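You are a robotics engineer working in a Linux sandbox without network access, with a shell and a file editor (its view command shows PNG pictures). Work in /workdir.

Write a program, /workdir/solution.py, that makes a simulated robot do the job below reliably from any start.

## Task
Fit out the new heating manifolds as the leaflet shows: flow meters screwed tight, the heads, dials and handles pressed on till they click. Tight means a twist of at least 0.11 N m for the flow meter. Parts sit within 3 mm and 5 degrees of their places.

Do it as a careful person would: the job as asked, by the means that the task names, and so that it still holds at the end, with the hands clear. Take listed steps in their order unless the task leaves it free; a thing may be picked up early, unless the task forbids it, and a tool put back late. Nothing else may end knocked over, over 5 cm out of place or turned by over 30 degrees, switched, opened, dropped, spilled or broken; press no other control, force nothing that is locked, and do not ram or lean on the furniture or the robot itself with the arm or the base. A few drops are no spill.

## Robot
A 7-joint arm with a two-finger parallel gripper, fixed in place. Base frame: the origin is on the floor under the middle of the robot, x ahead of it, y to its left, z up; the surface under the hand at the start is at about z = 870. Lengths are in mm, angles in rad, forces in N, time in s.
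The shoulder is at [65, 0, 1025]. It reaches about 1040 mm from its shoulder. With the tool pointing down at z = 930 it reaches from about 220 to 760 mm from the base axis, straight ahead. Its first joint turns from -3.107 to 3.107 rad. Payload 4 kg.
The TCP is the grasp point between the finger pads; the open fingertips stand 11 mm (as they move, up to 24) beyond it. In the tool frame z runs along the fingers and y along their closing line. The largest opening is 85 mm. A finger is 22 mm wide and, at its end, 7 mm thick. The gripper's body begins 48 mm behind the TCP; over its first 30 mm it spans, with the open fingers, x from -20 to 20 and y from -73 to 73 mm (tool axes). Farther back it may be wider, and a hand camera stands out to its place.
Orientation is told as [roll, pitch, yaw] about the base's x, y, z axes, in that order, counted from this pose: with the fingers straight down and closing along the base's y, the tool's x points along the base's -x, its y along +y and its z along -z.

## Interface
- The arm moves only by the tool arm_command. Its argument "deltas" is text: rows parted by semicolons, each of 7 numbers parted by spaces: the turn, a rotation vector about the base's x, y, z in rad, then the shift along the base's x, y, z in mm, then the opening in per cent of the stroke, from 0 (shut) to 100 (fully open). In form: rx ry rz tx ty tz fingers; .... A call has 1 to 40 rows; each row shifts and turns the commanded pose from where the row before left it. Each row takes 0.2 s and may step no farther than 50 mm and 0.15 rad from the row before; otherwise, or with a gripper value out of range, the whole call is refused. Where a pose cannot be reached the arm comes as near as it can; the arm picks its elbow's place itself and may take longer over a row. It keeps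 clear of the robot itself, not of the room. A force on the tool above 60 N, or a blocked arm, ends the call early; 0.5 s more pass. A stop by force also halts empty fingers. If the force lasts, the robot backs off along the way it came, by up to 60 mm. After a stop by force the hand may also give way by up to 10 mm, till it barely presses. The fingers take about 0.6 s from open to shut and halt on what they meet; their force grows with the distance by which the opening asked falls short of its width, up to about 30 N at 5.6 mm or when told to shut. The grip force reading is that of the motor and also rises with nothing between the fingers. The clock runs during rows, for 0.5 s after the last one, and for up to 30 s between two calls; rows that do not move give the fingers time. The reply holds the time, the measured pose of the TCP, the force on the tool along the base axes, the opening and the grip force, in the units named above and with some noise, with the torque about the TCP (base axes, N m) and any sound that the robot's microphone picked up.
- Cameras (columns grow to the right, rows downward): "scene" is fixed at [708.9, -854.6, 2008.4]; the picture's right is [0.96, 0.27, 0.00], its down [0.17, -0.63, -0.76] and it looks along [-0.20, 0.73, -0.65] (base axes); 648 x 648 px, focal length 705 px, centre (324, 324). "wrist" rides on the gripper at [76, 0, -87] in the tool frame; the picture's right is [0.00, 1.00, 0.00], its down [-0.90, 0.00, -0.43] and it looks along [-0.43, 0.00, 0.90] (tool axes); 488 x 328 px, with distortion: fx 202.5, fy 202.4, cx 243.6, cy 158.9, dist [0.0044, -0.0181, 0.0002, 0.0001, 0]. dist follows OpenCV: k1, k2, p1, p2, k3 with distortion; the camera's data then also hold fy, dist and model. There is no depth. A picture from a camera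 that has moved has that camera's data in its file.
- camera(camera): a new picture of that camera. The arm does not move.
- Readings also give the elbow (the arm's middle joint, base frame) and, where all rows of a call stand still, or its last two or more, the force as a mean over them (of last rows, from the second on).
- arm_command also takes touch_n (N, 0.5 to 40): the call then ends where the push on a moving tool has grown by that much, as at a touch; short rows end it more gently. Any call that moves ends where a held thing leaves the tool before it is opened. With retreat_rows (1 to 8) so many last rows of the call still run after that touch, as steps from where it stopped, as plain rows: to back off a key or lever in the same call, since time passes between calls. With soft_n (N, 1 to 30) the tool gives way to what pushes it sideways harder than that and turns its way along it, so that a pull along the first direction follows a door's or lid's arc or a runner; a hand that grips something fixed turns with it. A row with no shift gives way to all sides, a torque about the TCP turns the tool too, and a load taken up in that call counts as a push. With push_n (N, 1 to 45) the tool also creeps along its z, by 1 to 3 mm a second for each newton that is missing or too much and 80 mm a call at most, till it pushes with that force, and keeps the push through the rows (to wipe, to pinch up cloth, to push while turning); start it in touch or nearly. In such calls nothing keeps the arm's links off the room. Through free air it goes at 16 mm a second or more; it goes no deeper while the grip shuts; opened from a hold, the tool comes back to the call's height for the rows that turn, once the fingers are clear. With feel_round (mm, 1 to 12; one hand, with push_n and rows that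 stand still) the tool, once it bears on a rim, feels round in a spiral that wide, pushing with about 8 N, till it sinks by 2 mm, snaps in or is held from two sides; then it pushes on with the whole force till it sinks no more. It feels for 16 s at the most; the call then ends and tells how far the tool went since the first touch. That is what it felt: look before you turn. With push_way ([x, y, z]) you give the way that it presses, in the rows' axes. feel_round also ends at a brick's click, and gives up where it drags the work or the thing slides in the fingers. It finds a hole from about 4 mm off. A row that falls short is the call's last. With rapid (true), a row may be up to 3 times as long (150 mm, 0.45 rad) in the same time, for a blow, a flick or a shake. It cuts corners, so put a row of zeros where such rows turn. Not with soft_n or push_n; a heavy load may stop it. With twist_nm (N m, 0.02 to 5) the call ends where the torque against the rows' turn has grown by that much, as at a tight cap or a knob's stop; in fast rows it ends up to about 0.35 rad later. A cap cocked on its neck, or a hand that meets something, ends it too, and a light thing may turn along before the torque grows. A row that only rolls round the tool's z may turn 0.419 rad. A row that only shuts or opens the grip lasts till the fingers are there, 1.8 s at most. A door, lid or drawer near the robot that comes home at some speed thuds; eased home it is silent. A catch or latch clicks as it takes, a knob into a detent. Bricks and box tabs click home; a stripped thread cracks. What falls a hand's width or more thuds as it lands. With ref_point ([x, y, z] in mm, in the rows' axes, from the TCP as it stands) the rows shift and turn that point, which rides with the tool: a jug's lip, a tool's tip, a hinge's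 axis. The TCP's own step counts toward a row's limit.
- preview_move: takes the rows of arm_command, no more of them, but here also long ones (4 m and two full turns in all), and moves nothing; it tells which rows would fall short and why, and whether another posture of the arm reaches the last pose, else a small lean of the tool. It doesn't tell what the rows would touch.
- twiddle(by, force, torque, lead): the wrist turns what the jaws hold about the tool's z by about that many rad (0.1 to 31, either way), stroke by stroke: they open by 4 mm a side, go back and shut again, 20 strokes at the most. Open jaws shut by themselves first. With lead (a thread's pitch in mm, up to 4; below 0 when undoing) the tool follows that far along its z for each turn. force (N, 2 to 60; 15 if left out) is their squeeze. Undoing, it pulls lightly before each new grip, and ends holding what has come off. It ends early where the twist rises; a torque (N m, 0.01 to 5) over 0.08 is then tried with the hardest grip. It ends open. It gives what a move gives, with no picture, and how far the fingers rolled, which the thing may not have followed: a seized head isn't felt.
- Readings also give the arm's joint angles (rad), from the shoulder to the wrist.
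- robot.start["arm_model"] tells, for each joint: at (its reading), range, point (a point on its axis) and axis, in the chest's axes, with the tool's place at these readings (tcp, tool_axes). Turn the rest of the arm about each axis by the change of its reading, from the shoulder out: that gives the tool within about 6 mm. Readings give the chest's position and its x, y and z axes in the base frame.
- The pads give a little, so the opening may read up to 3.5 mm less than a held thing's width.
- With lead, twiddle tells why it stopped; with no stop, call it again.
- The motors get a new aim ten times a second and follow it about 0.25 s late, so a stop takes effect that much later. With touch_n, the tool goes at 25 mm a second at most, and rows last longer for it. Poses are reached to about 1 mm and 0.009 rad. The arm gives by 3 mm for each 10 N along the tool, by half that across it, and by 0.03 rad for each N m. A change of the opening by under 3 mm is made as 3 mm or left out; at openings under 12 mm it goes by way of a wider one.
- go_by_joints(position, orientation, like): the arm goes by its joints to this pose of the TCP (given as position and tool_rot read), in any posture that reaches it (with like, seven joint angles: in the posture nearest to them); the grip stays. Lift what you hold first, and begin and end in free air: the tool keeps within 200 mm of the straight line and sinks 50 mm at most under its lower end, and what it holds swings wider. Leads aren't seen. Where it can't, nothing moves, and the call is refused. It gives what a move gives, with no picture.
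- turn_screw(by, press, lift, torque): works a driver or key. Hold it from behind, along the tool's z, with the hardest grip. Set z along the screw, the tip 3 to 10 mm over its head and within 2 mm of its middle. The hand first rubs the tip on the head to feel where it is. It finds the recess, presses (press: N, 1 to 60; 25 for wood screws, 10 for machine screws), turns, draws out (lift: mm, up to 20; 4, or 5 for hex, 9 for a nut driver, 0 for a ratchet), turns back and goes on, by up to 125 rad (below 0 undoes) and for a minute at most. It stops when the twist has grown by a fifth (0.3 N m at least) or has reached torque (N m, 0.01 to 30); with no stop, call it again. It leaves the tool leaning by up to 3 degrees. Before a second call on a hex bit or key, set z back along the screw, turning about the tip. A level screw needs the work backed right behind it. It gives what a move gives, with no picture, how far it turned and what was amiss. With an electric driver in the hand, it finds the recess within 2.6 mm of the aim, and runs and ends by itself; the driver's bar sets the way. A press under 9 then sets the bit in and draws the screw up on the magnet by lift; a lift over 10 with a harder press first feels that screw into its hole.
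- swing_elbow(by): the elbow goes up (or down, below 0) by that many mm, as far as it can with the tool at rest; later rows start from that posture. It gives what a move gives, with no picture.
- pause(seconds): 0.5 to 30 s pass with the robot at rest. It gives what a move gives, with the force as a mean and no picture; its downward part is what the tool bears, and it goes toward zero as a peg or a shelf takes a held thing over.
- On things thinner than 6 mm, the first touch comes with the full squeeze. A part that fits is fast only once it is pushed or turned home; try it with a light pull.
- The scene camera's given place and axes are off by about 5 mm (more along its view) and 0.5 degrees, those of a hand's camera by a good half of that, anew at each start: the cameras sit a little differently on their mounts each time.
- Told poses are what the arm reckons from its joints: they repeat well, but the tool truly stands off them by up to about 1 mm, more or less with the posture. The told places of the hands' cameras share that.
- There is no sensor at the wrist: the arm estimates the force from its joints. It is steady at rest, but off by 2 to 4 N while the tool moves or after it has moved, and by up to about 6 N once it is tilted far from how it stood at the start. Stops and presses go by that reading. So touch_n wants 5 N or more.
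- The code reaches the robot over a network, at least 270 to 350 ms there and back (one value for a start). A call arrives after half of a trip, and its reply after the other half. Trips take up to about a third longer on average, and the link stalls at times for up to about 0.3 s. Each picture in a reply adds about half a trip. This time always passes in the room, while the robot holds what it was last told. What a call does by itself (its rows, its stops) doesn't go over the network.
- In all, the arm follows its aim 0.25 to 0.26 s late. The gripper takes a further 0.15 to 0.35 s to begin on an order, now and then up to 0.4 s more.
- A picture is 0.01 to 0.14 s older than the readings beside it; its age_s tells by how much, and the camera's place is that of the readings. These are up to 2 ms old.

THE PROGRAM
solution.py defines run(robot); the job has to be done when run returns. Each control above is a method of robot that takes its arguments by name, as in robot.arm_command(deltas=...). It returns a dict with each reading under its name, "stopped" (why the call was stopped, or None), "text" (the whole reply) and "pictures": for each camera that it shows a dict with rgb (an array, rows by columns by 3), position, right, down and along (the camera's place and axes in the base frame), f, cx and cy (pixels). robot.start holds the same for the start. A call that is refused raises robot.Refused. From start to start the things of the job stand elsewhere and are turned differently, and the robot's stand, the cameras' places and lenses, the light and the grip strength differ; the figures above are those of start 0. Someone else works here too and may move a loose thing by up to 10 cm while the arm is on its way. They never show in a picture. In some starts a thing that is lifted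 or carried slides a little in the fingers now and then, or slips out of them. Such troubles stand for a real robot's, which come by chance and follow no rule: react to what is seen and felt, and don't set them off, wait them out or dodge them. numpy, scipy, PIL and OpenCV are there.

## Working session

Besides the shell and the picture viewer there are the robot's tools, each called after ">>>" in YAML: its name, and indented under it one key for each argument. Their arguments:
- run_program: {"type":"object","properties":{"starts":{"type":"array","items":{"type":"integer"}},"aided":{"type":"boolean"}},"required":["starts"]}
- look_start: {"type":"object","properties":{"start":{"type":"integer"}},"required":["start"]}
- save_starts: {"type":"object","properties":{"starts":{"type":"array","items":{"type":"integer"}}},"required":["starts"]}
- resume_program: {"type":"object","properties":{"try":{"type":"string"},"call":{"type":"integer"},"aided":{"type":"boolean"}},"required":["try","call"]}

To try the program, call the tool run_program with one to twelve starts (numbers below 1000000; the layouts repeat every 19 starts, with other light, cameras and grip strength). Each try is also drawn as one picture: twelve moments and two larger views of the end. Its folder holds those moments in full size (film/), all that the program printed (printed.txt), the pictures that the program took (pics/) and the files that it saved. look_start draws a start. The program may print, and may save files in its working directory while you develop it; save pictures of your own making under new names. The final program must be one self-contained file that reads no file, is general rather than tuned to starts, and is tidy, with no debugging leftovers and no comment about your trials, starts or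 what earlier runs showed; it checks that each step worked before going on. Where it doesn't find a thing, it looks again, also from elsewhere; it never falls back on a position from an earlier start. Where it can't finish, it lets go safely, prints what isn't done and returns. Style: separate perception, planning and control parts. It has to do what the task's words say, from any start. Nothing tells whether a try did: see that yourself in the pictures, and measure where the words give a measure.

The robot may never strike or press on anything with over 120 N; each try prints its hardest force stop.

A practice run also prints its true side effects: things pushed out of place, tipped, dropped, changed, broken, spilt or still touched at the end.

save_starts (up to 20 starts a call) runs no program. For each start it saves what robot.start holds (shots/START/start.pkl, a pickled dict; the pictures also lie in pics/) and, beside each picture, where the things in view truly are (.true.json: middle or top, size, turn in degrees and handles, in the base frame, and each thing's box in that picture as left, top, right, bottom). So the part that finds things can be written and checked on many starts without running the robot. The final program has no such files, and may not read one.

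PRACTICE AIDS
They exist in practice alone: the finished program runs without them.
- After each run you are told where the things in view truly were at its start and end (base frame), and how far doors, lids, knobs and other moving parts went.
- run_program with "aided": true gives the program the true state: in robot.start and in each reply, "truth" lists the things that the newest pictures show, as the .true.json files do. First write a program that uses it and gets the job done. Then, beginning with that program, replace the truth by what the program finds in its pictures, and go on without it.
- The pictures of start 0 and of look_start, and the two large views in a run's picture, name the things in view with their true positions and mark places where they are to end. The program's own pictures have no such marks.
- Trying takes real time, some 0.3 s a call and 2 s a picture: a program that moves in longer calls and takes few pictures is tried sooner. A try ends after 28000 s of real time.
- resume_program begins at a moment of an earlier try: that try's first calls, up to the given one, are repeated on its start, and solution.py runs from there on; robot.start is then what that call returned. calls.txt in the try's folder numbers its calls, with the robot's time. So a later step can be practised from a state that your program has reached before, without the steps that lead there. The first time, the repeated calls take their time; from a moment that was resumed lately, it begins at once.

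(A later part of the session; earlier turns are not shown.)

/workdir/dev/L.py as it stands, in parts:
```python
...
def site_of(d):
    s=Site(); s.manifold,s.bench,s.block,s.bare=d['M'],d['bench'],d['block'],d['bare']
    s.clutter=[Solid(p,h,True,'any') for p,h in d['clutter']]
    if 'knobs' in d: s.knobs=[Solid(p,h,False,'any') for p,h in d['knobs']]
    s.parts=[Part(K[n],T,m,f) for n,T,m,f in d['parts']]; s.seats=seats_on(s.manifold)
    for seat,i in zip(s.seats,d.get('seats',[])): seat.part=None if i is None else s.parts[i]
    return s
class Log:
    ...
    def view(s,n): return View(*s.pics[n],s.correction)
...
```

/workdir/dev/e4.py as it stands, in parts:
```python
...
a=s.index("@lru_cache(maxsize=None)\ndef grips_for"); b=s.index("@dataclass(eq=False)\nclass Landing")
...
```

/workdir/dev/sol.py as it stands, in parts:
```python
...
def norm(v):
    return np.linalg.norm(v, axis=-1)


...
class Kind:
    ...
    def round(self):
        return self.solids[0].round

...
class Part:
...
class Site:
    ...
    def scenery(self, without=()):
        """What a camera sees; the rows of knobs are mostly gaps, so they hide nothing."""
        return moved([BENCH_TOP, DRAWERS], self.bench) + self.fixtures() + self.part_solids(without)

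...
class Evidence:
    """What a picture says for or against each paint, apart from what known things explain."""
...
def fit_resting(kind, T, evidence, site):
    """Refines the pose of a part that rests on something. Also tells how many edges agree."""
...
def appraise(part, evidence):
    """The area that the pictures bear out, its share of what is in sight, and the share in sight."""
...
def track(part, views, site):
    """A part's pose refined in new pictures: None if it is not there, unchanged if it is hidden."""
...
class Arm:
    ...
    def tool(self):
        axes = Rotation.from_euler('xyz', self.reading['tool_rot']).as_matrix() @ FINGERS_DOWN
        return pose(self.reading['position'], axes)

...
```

View /workdir/dev/a.png

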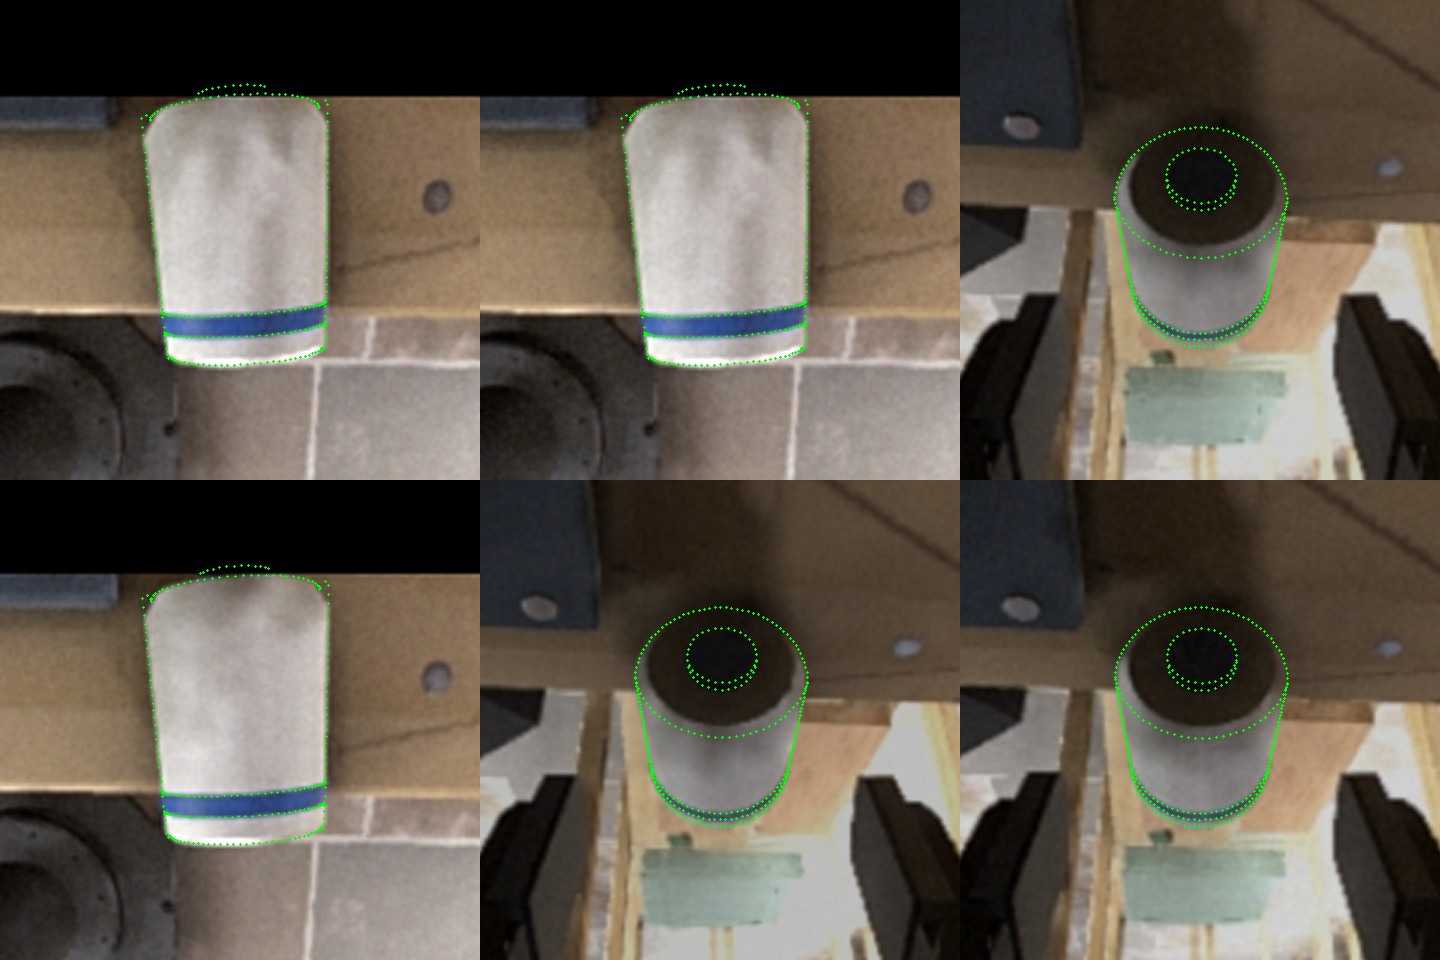

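```bash
cd /workdir/dev; export OMP_NUM_THREADS=1; cat rec.py; cat > t1.py <<'E'
from L import *
import sys
# replay track() on every reach_for picture of the given logs
for tag in sys.argv[1:]:
    L=Log(tag)
    for nn,kw,r in L.sites:
        if kw['tag']!='pick': continue
        nxt=[k for k in sorted(L.pics) if k>nn]
        if not nxt: continue
        m=nxt[0]
        later=[s for s in L.sites if nn<s[0]<m and s[1]['tag']=='pick']
        if later: continue
        site=site_of(r); p=site.parts[kw['part']]; v=L.view(m)
        if norm(v.tool[:3,3]-p.middle)>90: continue
        prev=[L.view(max(k for k in L.pics if k<=nn))]
        ev=[Evidence(x,site.scenery([p])) for x in prev+[v]]
        out=[]
        for ch in (ev[-1:],ev):
            s=Part(p.kind,*fit_resting(p.kind,p.pose,ch,site)); a=appraise(s,ch)
            out.append((round(s.merit,2),round(a[1],2),round(a[2],2),round(norm(s.middle-p.middle),1)))
        ok=track(p,prev+[v],site) is not None
        if not ok or out[0][0]<0.5 or out[0][1]<0.1: print(tag,m,p.kind.name,ok,np.array(out).tolist(),flush=True)
E
python t1.py 20_19
```

```text
import pickle, time, traceback, os
class Rec:
    """Logs every call to log.pkl (a stream of pickles)."""
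    def __init__(s, robot):
        s.r = robot; s.start = robot.start; s.Refused = robot.Refused; s.f = open('log.pkl', 'wb'); s.n = 0; s.t = 0; s.truth = []
        s.put(('start', {}, robot.start))
    def put(s, item): pickle.dump(item, s.f); s.f.flush()
    def __getattr__(s, name):
        def f(**kw):
            s.n += 1
            try: r = getattr(s.r, name)(**kw)
            except s.Refused as e:
                s.put((name, kw, 'refused ' + str(e))); raise
            s.t = r.get('time', s.t)
            if name == 'camera': s.truth = r.get('truth') or []
            s.put((name, kw, {k: v for k, v in r.items() if k not in ('pictures', 'truth') or name == 'camera'})); return r
        return f
def site_state(site):
    return dict(M=site.manifold, bench=site.bench, block=site.block, clutter=[(c.pose, c.half) for c in site.clutter], bare=site.bare, knobs=[(c.pose, c.half) for c in site.knobs],
                parts=[(p.kind.name, p.pose, p.merit, p.fitted) for p in site.parts], seats=[site.parts.index(s.part) if s.part in site.parts else None for s in site.seats])
def instrument(job, robot):
    out = open('trace.txt', 'w')
    def say(*a): print(robot.n, '%.0fs' % robot.t, *a, file=out, flush=True)
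    def inM(p): return apply(inverse(job.site.manifold), p).round().astype(int).tolist()
    def nm(k): return k.name.replace('valve ', '').replace('flow ', '')
    def where(p): return '%s%s t%.0f m%.2f' % (nm(p.kind), str(inM(p.middle)).replace(' ', ''), np.degrees(p.tilt), p.merit)
    def terr(kind, T, R=np.eye(3)):
        z = kind.hull[:, 2]; c = apply(T, Z * (z.min() + z.max()) / 2); w = kind.name.split()[-1]
        ts = [t for t in robot.truth if 'centre' in t and (w in t['name'] or (w == 'dial' and 'thermo' in t['name']))]
        if not ts: return ''
        t = min(ts, key=lambda t: norm(c - t['centre']))
        return 'TRUE%s t%s' % (str(((t['centre'] - c) @ R).round(1).tolist()).replace(' ', ''), t.get('tilt'))
    def wrap_(obj, name, before=None, after=None, loud=False):
        f = getattr(obj, name)
        def g(*a, **k):
            if before: before(*a, **k)
            t = time.process_time()
            try: r = f(*a, **k)
            except Trouble as e:
                if loud: say('  TROUBLE in', name, type(e).__name__, e, 'at', inM(job.arm.tool[:3, 3]) if job.site.manifold is not None else '', [f.name for f in traceback.extract_tb(e.__traceback__) if f.name != "g"][1:3])
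                raise
            if after: after(r, time.process_time() - t, *a, **k)
            return r
        setattr(obj, name, g)
    def snap(tag, **k): robot.put(('site', dict(tag=tag, **k), dict(site_state(job.site), correction=job.arm.correction)))
    def picked(k, t, part, seat, *a):
        if any(f.name == 'shove' for f in traceback.extract_stack()): return
        snap('pick', part=job.site.parts.index(part), seat=seat and job.site.seats.index(seat))
        say('plan', where(part), terr(part.kind, part.pose), 'NONE' if k is None else 'c%.1f w%.0f/%d sl%.0f lean%.0f -> %s%.0f %s' % (k.cost, k.grip.width, k.opening, np.degrees(k.grip.slant), np.degrees(angle_between(k.path[2][:3, 2], -Z)), k.landing.manner, np.degrees(angle_between(k.landing.pose[:3, 2], Z)), inM(k.landing.pose[:3, 3])[:2]), '%.1fs' % t)
    wrap_(job.planner, 'pick', after=picked)
    wrap_(job.lookout, 'set_up', after=lambda r, t: (snap('setup'), say('setup %.0fs' % t, (inverse(job.site.manifold) @ job.site.bench)[:2, 3].round(1), 'clutter', [inM(c.pose[:3, 3])[:2] for c in job.site.clutter], len(job.site.bare), 'missing', [k.name for k in job.site.missing()], len(job.site.parts), '; '.join(where(p) for p in job.site.parts if p.merit < 0.55))), loud=True)
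    wrap_(job.lookout, 'search', before=lambda *a: snap('search'), after=lambda r, t, k: say('SEARCH', k.name, '; '.join(where(p) for p in job.site.loose if p.kind is k)))
    wrap_(job.lookout, 'look_round', before=lambda *a: snap('round'), after=lambda r, t, p, k: say('  ROUND', k.name, 'LOST' if k in job.site.missing() else '', '; '.join(where(p) for p in job.site.loose if p.kind is k)))
    wrap_(job.lookout, 'inspect', before=lambda p: snap('inspect', part=job.site.parts.index(p)))
    wrap_(job.hand, 'reach_for', after=lambda r, t, p, *a: say('  reach', terr(p.kind, p.pose, job.arm.tool[:3, :3]), 'short %.1f' % norm((r[0] - job.arm.tool)[:3, 3])))
    wrap_(job.hand, 'lower', after=lambda r, t, *a: say('  lowered %.1f' % r, job.arm.sounds))
    wrap_(job.hand, 'feel_in', after=lambda r, t, *a: say('  FELT', job.arm.stopped[16:50], job.arm.sounds))
    for name in ('press_on', 'screw_in'):
        wrap_(job.hand, name, after=lambda r, t, tool, *a, name=name: say('  ' + name, r, '%.1f' % job.hand.short_of(tool), job.arm.sounds, job.arm.reading.get('fingers rolled', '')))
    wrap_(job.hand, 'press_home', before=lambda p: say('  THUMB'), after=lambda *a: say('  thumbed', job.arm.sounds), loud=True)
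    wrap_(job.planner, 'shove', after=lambda r, t, p, l: say('  SHOVE', r and (r.shift @ job.site.manifold[:3, :3]).round(), '%.1fs' % t))
    wrap_(job.hand, 'put_aside', before=lambda: say('  PUT ASIDE'), loud=True)
    wrap_(job.hand, 'replan', after=lambda r, t, *a: say('  REPLAN', r.manner, inM(r.pose[:3, 3])))
    wrap_(job, 'advance', loud=True)
    fih, sc = fit_in_hand, seated
    def fit_in_hand_(kind, T, view, *a):
        S = fih(kind, T, view, *a); R = view.tool[:3, :3]
        robot.put(('inhand', dict(kind=kind.name), dict(T=T, S=S, correction=job.arm.correction)))
        say('  inhand', 'same' if S is T else 'MOVED %s %s' % ((apply(S - T, kind.pivot) @ R).round(1), np.degrees(turn_between(T, S) @ R).round(0)), terr(kind, T, R)); return S
    def seat_check_(seat, views, site):
        snap('seat', seat=site.seats.index(seat), views=len(views)); r = sc(seat, views, site)
        say('  seat', site.seats.index(seat), r, terr(seat.kind, seat.pose)); return r
    globals().update(fit_in_hand=fit_in_hand_, seated=seat_check_)
    return say
_run, _Job = run, Job
def run(robot):
    robot = Rec(robot); job = _Job(robot); say = instrument(job, robot)
    globals()['Job'] = lambda robot: job
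    try: _run(robot)
    except Exception:
        say('CRASH', traceback.format_exc()); raise
    say('END cpu %.0f' % time.process_time(), job.undone())
20_19 175 valve insert True [[0.67, 0.0, 0.94, 2.2], [0.86, -0.0, 0.93, 2.6]]
20_19 179 valve insert True [[0.61, 0.0, 0.94, 2.4], [0.74, -0.06, 0.93, 2.1]]
20_19 303 valve head False [[0.0, -0.95, 1.0, 0.0], [0.37, -0.31, 1.0, 0.3]]
20_19 456 valve head False [[0.57, -0.36, 1.0, 0.3], [0.72, 0.32, 1.0, 0.1]]
20_19 468 valve head False [[0.61, -0.38, 1.0, 0.3], [0.74, 0.33, 1.0, 0.0]]
20_19 480 valve head False [[0.59, -0.4, 1.0, 0.3], [0.75, 0.31, 1.0, 0.1]]
20_19 492 valve head False [[0.56, -0.33, 1.0, 1.1], [0.73, 0.33, 1.0, 0.2]]
20_19 504 valve head False [[0.62, -0.34, 1.0, 0.9], [0.76, 0.33, 1.0, 0.2]]
20_19 516 valve head False [[0.56, -0.38, 1.0, 0.5], [0.7, 0.32, 1.0, 0.2]]
20_19 528 valve head False [[0.59, -0.37, 1.0, 0.3], [0.73, 0.32, 1.0, 0.2]]
20_19 540 valve head False [[0.6, -0.37, 1.0, 0.3], [0.74, 0.33, 1.0, 0.0]]
20_19 552 valve head False [[0.56, -0.37, 1.0, 0.3], [0.72, 0.32, 1.0, 0.1]]
20_19 564 valve head False [[0.57, -0.4, 1.0, 0.3], [0.72, 0.29, 1.0, 0.1]]
20_19 576 valve head False [[0.59, -0.38, 1.0, 0.3], [0.73, 0.3, 1.0, 0.1]]
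20_19 588 valve head False [[0.56, -0.35, 1.0, 0.3], [0.72, 0.31, 1.0, 0.1]]
20_19 600 valve head False [[0.57, -0.41, 1.0, 0.4], [0.73, 0.31, 1.0, 0.1]]
20_19 612 valve head False [[0.56, -0.38, 1.0, 0.3], [0.73, 0.31, 1.0, 0.0]]
20_19 624 valve head False [[0.56, -0.35, 1.0, 0.6], [0.72, 0.32, 1.0, 0.2]]
20_19 636 valve head False [[0.64, -0.39, 1.0, 0.2], [0.73, 0.32, 1.0, 0.1]]
20_19 648 valve head False [[0.59, -0.42, 1.0, 0.4], [0.74, 0.31, 1.0, 0.1]]
20_19 660 valve head False [[0.62, -0.39, 1.0, 0.9], [0.74, 0.29, 1.0, 0.1]]
```

```bash
cd /workdir/dev; cat src/b_models.py | sed -n 1,275p
```

```text
# =============================================================================
# Models
# =============================================================================

# --- The manifolds. Their frame lies on the bench midway between the dial
# --- pockets; x points from the flow bar to the return bar, y to the ball valves.

BAR = 42.0
FLOW_PORTS = [np.array([-BAR, -58.0 - 50 * i, 76.0]) for i in range(4)]
RETURN_PORTS = [np.array([BAR, -83.0 - 50 * i, 74.0]) for i in range(4)]
POCKETS = {'red': np.array([-BAR, 0.0, 76.0]), 'blue': np.array([BAR, 0.0, 76.0])}
SPINDLES = {'red': np.array([-BAR, 65.0, 76.0]), 'blue': np.array([BAR, 65.0, 76.0])}
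PLATE = box((-86, 86), (-305, 106), (0, 12), 'dark')


def manifold_solids():
    solids = [PLATE, box((-62, 62), (-42, -17), (12, 22), 'steel'),
              box((-62, 62), (-270, -245), (12, 22), 'steel')]
    for x in (-BAR, BAR):
        solids += [box((x - 16, x + 16), (-271, 26), (22, 54), 'steel'),
                   rod((x, -285, 38), (x, -271, 38), 31, 'brass'),
                   rod((x, 26, 38), (x, 41, 38), 35, 'brass'),
                   rod((x, 41, 38), (x, 89, 38), 30, 'brass'),
                   rod((x, 89, 38), (x, 103, 38), 35, 'brass'),
                   post(18, 54, 76, 'brass', (x, 0)),
                   post(20, 50, 66, 'brass', (x, 65)),
                   box((x - 3, x + 3), (60, 70), (66, 76), 'steel')]
    for x, y, top in FLOW_PORTS + RETURN_PORTS:
        solids += [post(28, 54, top, 'brass', (x, y)),
                   rod((x - 41, y, 38), (x - 25, y, 38), 21, 'brass'),
                   rod((x - 25, y, 38), (x - 16, y, 38), 26, 'brass')]
    return solids + [post(34, 54, 62, 'steel', port[:2]) for port in RETURN_PORTS]


MANIFOLD = manifold_solids()

# --- The drilled block. Its frame lies on the bench under the first row of holes.

BLOCK = box((-83, 83), (-22, 156), (0, 26), 'wood')
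HOLES = ([(np.array([x, y, 26.0]), 16.6) for y in (0, 60) for x in (-69, -23, 23, 69)]
         + [(np.array([x, 130, 26.0]), 8.6) for x in (-45, 45)])

# --- The bench. Its frame lies on the front edge, with x across the top.

BENCH_LEVEL = 870.0
BENCH_TOP = box((0, 900), (-2000, 2000), (-60, 0), 'wood')
BENCH_DEPTH = 376.0     # as far as the knobs of the drawers at its back
DRAWERS = box((BENCH_DEPTH + 33, 900), (-2000, 2000), (0, 900), 'any')


def knobs(span, rows=((15, 43), (97, 260))):
    """What the drawers' knobs may take up along this span of the bench."""
    return [box((BENCH_DEPTH, BENCH_DEPTH + 35), span, heights, 'any') for heights in rows]


# --- The parts. A part's z runs up from the end that goes on the manifold.


@dataclass(frozen=True, eq=False)
class Waist:
    """A stretch of a part that the pads can take between them."""
    width: float
    low: float
    high: float
    across: tuple = (1, 0, 0)
    flat: float = 0.0       # the breadth of its faces; none where it is round
    cost: float = 0.0


@dataclass(frozen=True, eq=False)
class Kind:
    name: str
    solids: list
    signs: tuple            # the colours by which it is spotted
    middle: float           # the height of the middle of what shows most
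    tilts: tuple            # the angles, in degrees, at which it can rest, the usual one first
    waists: tuple           # the first one is taken for fitting
    tips: float             # the height of the fingertips in that grip
    slant: float = 0.0      # how far that grip may slant
    shoulder: float = 0.0   # the length of the shank, if it has one
    proud: float = 0.0      # how far over its seat it rests before it is made fast
    rim: float = 14.0       # how far over its seat it is held up if it misses the way in

    @cached_property
    def pivot(self):
        return Z * self.middle

    @cached_property
    def lying(self):
        """The tilt at which it lies on its side."""
        return next(tilt for tilt in self.tilts if 60 < tilt < 120)

    @cached_property
    def shank(self):
        """The diameter of the shank; infinite if it has none."""
        return 2 * self.solids[0].half[0] if self.shoulder else np.inf

    @cached_property
    def round(self):
        return self.solids[0].round

    @cached_property
    def hull(self):
        return np.vstack([solid.outline()[::2 if solid.round else 1] for solid in self.solids])

    @cached_property
    def skin(self):
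        return np.vstack([solid.skin(5.0) for solid in self.solids])

    @cached_property
    def patches(self):
        """Middles, normals times areas, and colour numbers of patches of the painted surface."""
        tiles = []
        for solid in self.solids:
            points, normals = solid.patches(6.0)
            bare = clearance(self.solids, points + 0.05 * unit(normals)) > 0
            if solid.colour in PAINTS:
                tiles.append((points[bare], normals[bare], [PAINTS.index(solid.colour)] * bare.sum()))
        points, normals, paints = map(np.concatenate, zip(*tiles))
        return points, normals, paints.astype(int)


PAINTS = ('red', 'blue', 'white', 'brass')

INSERT = Kind('valve insert',
              [post(15.5, 0, 14.5, 'brass').rounded(1.2, 0), post(22, 14.5, 30.7, 'brass').rounded(1, 1.6),
               post(4, 30.7, 36, 'steel')],
              signs=('brass',), middle=20, tilts=(0, 79), waists=(Waist(22, 15, 30),),
              tips=17.5, slant=0.55, shoulder=14.5)
HEAD = Kind('valve head',
            [post(40.2, 0, 6.2, 'white').rounded(1.8, 0), post(40.2, 6.2, 10.7, 'blue'),
             post(40.2, 10.7, 50.2, 'white').rounded(0, 5.5), post(15.7, 50.2, 53, 'blue'),
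             post(30, -0.1, 1, 'dark')],
            signs=('white',), middle=25, tilts=(90, 0, 170), waists=(Waist(40, 1, 47),), tips=20,
            proud=4.5, rim=20)
METER = Kind('flow meter',
             [post(15, 0, 13, 'brass').rounded(2, 0), post(27, 13, 31.6, 'red').rounded(0.5, 2.7),
              post(17.3, 31.6, 66, 'white').rounded(0, 3.1)],
             signs=('red',), middle=24, tilts=(98.5, 0, 180),
             waists=(Waist(27, 13, 31), Waist(17, 33, 63, cost=0.8)),
             tips=22, shoulder=13, proud=4.4, rim=10.5)
DIALS = {colour: Kind(f'{colour} dial',
                      [post(7.3, 0, 16.2, 'brass'), post(40, 16.2, 32, colour).rounded(0.5, 2.6),
                       post(34.8, 32, 32.3, 'white')],
                      signs=(colour, 'white'), middle=24, tilts=(0, 46, 90, 180),
                      waists=(Waist(40, 16, 32), Waist(7.5, 0, 15, cost=2.0)),
                      tips=19, shoulder=16, proud=4.8, rim=13)
         for colour in ('blue', 'red')}
HANDLES = {colour: Kind(f'{colour} handle',
                        [box((-11, 11), (-8, 8), (0, 16), colour).rounded(1.8, 1.8),
                         box((-27, 27), (-3.2, 3.2), (11.8, 28), colour).rounded(3.2, 3.2)],
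                        signs=(colour,), middle=16, tilts=(90, 0, 180),
                        waists=(Waist(16, 0, 16, (0, 1, 0), flat=20), Waist(54, 12, 28, flat=6),
                                Waist(22, 0, 11, flat=14)),
                        tips=4, proud=5, rim=10)
           for colour in ('blue', 'red')}
STOCK = {INSERT: 4, HEAD: 4, METER: 4, **dict.fromkeys([*DIALS.values(), *HANDLES.values()], 1)}


@dataclass(eq=False)
class Part:
    kind: Kind
    pose: np.ndarray
    merit: float = 0.0
    fitted: bool = False
    setbacks: int = 0
    shunned: list = field(default_factory=list)     # poses of the tool in which a grip failed
    history: list = field(default_factory=list)     # poses from which it has been taken

    @property
    def solids(self):
        return moved(self.kind.solids, self.pose)

    @property
    def middle(self):
        return apply(self.pose, self.kind.pivot)

    @property
    def tilt(self):
        return angle_between(self.pose[:3, 2], Z)

    def near(self, other):
        return norm(self.middle - other.middle) < 5 and angle_between(self.pose[:3, 2], other.pose[:3, 2]) < 0.3


@dataclass(eq=False)
class Seat:
    """A place on the manifolds. `base` is the seat that has to be filled before it."""
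    kind: Kind
    pose: np.ndarray
    base: 'Seat' = None
    part: Part = None

    @property
    def vacant(self):
        return self.part is None and (self.base is None or self.base.part is not None)

    @property
    def perch(self):
        return shifted(self.pose, Z * self.kind.proud)


def seats_on(manifold):
    """All seats, in the order of the leaflet."""
    inserts = [Seat(INSERT, manifold @ pose(port - Z * INSERT.shoulder)) for port in RETURN_PORTS]
    heads = [Seat(HEAD, manifold @ pose(port - Z * 6), base) for port, base in zip(RETURN_PORTS, inserts)]
    meters = [Seat(METER, manifold @ pose(port - Z * 12)) for port in FLOW_PORTS]
    dials = [Seat(kind, manifold @ pose(POCKETS[colour] - Z * kind.shoulder))
             for colour, kind in DIALS.items()]
    handles = [Seat(kind, manifold @ pose(SPINDLES[colour] - Z * 10) @ turn(Z, np.pi / 2))
               for colour, kind in HANDLES.items()]
    return inserts + heads + meters + dials + handles


# --- The mast on the robot's stand, in the base frame.

MAST = post(90, 740, 1600, at=(-65, 170))
MAST_HEAD = np.array([-30.0, 185, 1500])

# --- The hand, in the tool frame.

STROKE = 85.0
PAD_WIDTH, PAD_LENGTH = 22.0, 37.5
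CAMERA_MOUNT = pose((76, 0, -87), frame((-0.43, 0, 0.903), Y))


def fingertip(opening):
    """How far the fingertips stand beyond the TCP at this opening."""
    return np.sqrt(57.5 ** 2 - (opening / 2 - 5.7) ** 2) - 33.0


def link(a, b, width, depth):
    """A bar of the finger linkage between two joints given as (y, z)."""
    a, b = np.array([0, *a], float), np.array([0, *b], float)
    half = np.array([depth, width, norm(b - a) + 0.7 * width]) / 2
    return Solid(pose((a + b) / 2, frame(b - a, X)), half)


def finger_solids(opening):
    """Pads first, then what carries them."""
    face, tip = opening / 2, fingertip(opening)
    knuckle = (62.0, -70 - 0.22 * opening)
    pad = [box((-11, 11), (face, face + 7.5), (tip - PAD_LENGTH, tip)),
           box((-7.5, 7.5), (face + 7.5, face + 13), (tip - PAD_LENGTH, tip - 6))]
    linkage = [box((-14, 14), (face + 1, face + 15), (tip - 51, tip - PAD_LENGTH)),
               link((face + 8, tip - 46), (face + 25.7, tip - 52), 13, 28),
               link((face + 25.7, tip - 51), knuckle, 14, 28),
               link((13, -77.5), (face + 7.5, tip - 45), 12, 39)]
    other = turn(Z, np.pi)
    return pad + moved(pad, other), linkage + moved(linkage, other)


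HAND_BODY = [box((-16, 16), (-19, 19), (-70, -50)),
             box((-20, 20), (-62, 62), (-100, -66)),
             post(77, -250, -103),
             box((-57, -33), (-18, 18), (-123, -85)),
             Solid(CAMERA_MOUNT @ pose((0, 0, -12)), np.array([16.0, 14, 13])),
             link((0, 0), (0, 38), 12, 10).moved(pose((34, 0, -124), frame((0.91, 0, 0.42), Y))),
             box((30, 79), (-52, 52), (-177, -146))]


def hand_solids(opening):
    pads, linkage = finger_solids(opening)
    return pads + linkage + HAND_BODY


@lru_cache(maxsize=None)
def hand_points(opening, coarse=False):
    """Points on the hand at an opening in whole mm, and the berth that each should be given."""
    spacings = (14, 30, 35) if coarse else (4, 7.5, 16)
    groups = [np.vstack([solid.skin(spacing) for solid in solids])
              for solids, spacing in zip((*finger_solids(opening), HAND_BODY), spacings)]
    return np.vstack(groups), np.repeat((0.0, 1.0, 6.0), [len(group) for group in groups])
```

```bash
cd /workdir/dev; sed -n 1,60p ../runs/020_start19/trace.txt | cut -c1-200
```

```text
46 112s setup 10s [-131.6  -99.5] clutter [[-97, 573]] 625 missing [] 16 
49 126s plan meter[40,125,14] t89 m0.87 TRUE[0.6,-0.2,-1.8] t90 c14.3 w67/83 sl98 lean9 -> flat98 [-78, -536] 1.8s
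58 148s   reach TRUE[-0.8,0.3,1.4] t90 short 1.3
65 161s   inhand same TRUE[-0.8,0.7,0.8] t98
67 167s   lowered 0.2 
72 176s plan meter[1,14,27] t99 m0.87 TRUE[0.6,-0.2,-1.1] t99 c17.4 w67/83 sl98 lean20 -> flat98 [195, -76] 1.2s
80 196s   reach TRUE[-0.5,-0.4,1.0] t99 short 0.7
87 218s   TROUBLE in advance Slip the part slipped out of the fingers at [93, -19, 142] ['carry', 'approach']
91 227s   ROUND flow meter  meter[134,166,14] t98 m0.92; meter[143,47,14] t98 m0.89; meter[-62,-520,14] t98 m0.87; meter[172,-46,14] t98 m0.95
93 231s plan insert[-31,124,19] t0 m0.74 TRUE[1.4,0.7,-0.0] t0 c3.0 w22/38 sl0 lean0 -> fit0 [42, -83] 1.4s
100 245s   reach TRUE[0.1,1.4,0.0] t0 short 0.5
109 269s   lowered -0.9 
112 273s   seat 0 True TRUE[0.3,0.2,-1.1] t0
114 276s plan insert[161,109,19] t0 m0.95 TRUE[0.9,-0.6,-0.0] t0 c1.1 w22/38 sl0 lean0 -> fit0 [42, -133] 0.7s
125 305s   reach TRUE[-0.3,-0.8,0.0] t0 short 0.8
136 337s   lowered 1.1 
139 341s   seat 1 True TRUE[0.9,-0.5,-1.1] t0
142 347s plan insert[-42,391,19] t0 m0.86 TRUE[1.2,0.7,-0.0] t0 c1.7 w22/38 sl0 lean0 -> fit0 [42, -183] 0.6s
150 366s   reach TRUE[0.1,0.6,0.0] t0 short 0.3
157 382s   lowered -0.9 
160 386s   seat 2 True TRUE[0.5,-0.2,-1.1] t0
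162 389s plan insert[44,-81,80] t0 m0.66 TRUE[0.6,-2.9,-1.1] t0 NONE 0.6s
162 389s   TROUBLE in advance Trouble the valve insert is hard to get at; others go first at [-14, -81, 144] []
168 401s   TROUBLE in advance Trouble the valve insert is not where it was at [130, 164, 134] []
173 410s plan insert[44,-81,80] t0 m0.66 TRUE[0.6,-2.9,-1.1] t0 NONE 0.6s
173 410s   SHOVE None 6.0s
173 410s   TROUBLE in advance Trouble no grip on the valve insert at [14, -91, 160] []
177 424s plan insert[44,-81,80] t0 m0.66 TRUE[0.6,-2.9,-1.1] t0 NONE 0.6s
177 424s   SHOVE None 5.7s
177 424s   TROUBLE in advance Trouble no grip on the valve insert at [33, -102, 163] []
181 437s plan insert[44,-81,80] t0 m0.66 TRUE[0.6,-2.9,-1.1] t0 NONE 0.6s
181 437s   SHOVE None 5.7s
181 437s   TROUBLE in advance Trouble no grip on the valve insert at [-9, -103, 145] []
184 450s plan insert[-44,360,11] t79 m0.83 TRUE[0.7,0.4,-0.5] t79 c8.6 w22/38 sl60 lean19 -> hole0 [63, 227] 0.5s
190 463s   reach TRUE[-0.4,1.2,0.6] t79 short 1.0
199 485s   lowered -2.9 
205 494s plan insert[63,228,32] t0 m0.89 TRUE[0.7,-0.5,-4.2] t0 c1.6 w22/38 sl0 lean0 -> fit0 [42, -233] 0.4s
213 513s   reach TRUE[-0.4,1.1,4.2] t0 short 1.2
221 529s   lowered 3.2 
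224 533s   seat 3 True TRUE[0.1,0.1,-1.1] t0
226 536s plan head[163,-327,19] t90 m0.91 TRUE[0.1,-0.7,-0.1] t90 c5.9 w40/56 sl45 lean45 -> flat0 [158, -260] 1.7s
234 554s   reach TRUE[-0.5,0.2,-0.3] t90 short 0.6
242 574s   inhand same TRUE[1.1,0.4,-0.7] t0
244 580s   lowered 1.1 
250 589s plan head[157,-260,24] t0 m0.76 TRUE[0.6,-0.7,-0.6] t0 c0.2 w40/56 sl0 lean0 -> fit0 [42, -83] 0.3s
257 604s   reach TRUE[0.8,-0.5,0.6] t0 short 0.7
263 614s   inhand same TRUE[0.8,0.5,-2.7] t1
265 620s   lowered 2.2 
267 624s   press_on True -4.3 snap 
270 628s   seat 4 True TRUE[1.3,0.2,-1.1] t0
274 634s plan head[54,-477,19] t90 m0.92 TRUE[0.1,-0.3,-0.1] t90 c6.1 w40/56 sl45 lean45 -> flat0 [18, -400] 1.0s
283 657s   reach TRUE[-0.2,0.2,0.1] t90 short 0.6
289 672s   TROUBLE in advance Slip the part slipped out of the fingers at [14, -360, 190] ['carry', 'approach']
297 688s   ROUND valve head  head[207,-153,19] t90 m0.79; head[150,-448,19] t90 m0.82; head[-112,-338,19] t90 m0.66
299 691s plan head[150,-448,19] t90 m0.82 TRUE[0.9,-0.2,-0.1] t90 c15.3 w40/56 sl105 lean15 -> flat90 [1, -417] 18.6s
303 717s   TROUBLE in advance Trouble the valve head is not where it was at [146, -442, 79] ['take', 'reach_for']
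306 721s plan head[214,-472,19] t90 m0.78 TRUE[0.6,-1.1,-0.1] t90 c12.5 w40/56 sl105 lean25 -> flat90 [1, -417] 0.6s
313 734s   reach TRUE[0.4,1.2,-0.3] t90 short 0.5
320 749s   inhand same TRUE[0.3,0.0,-0.5] t89
322 755s   lowered -0.3 snap
```

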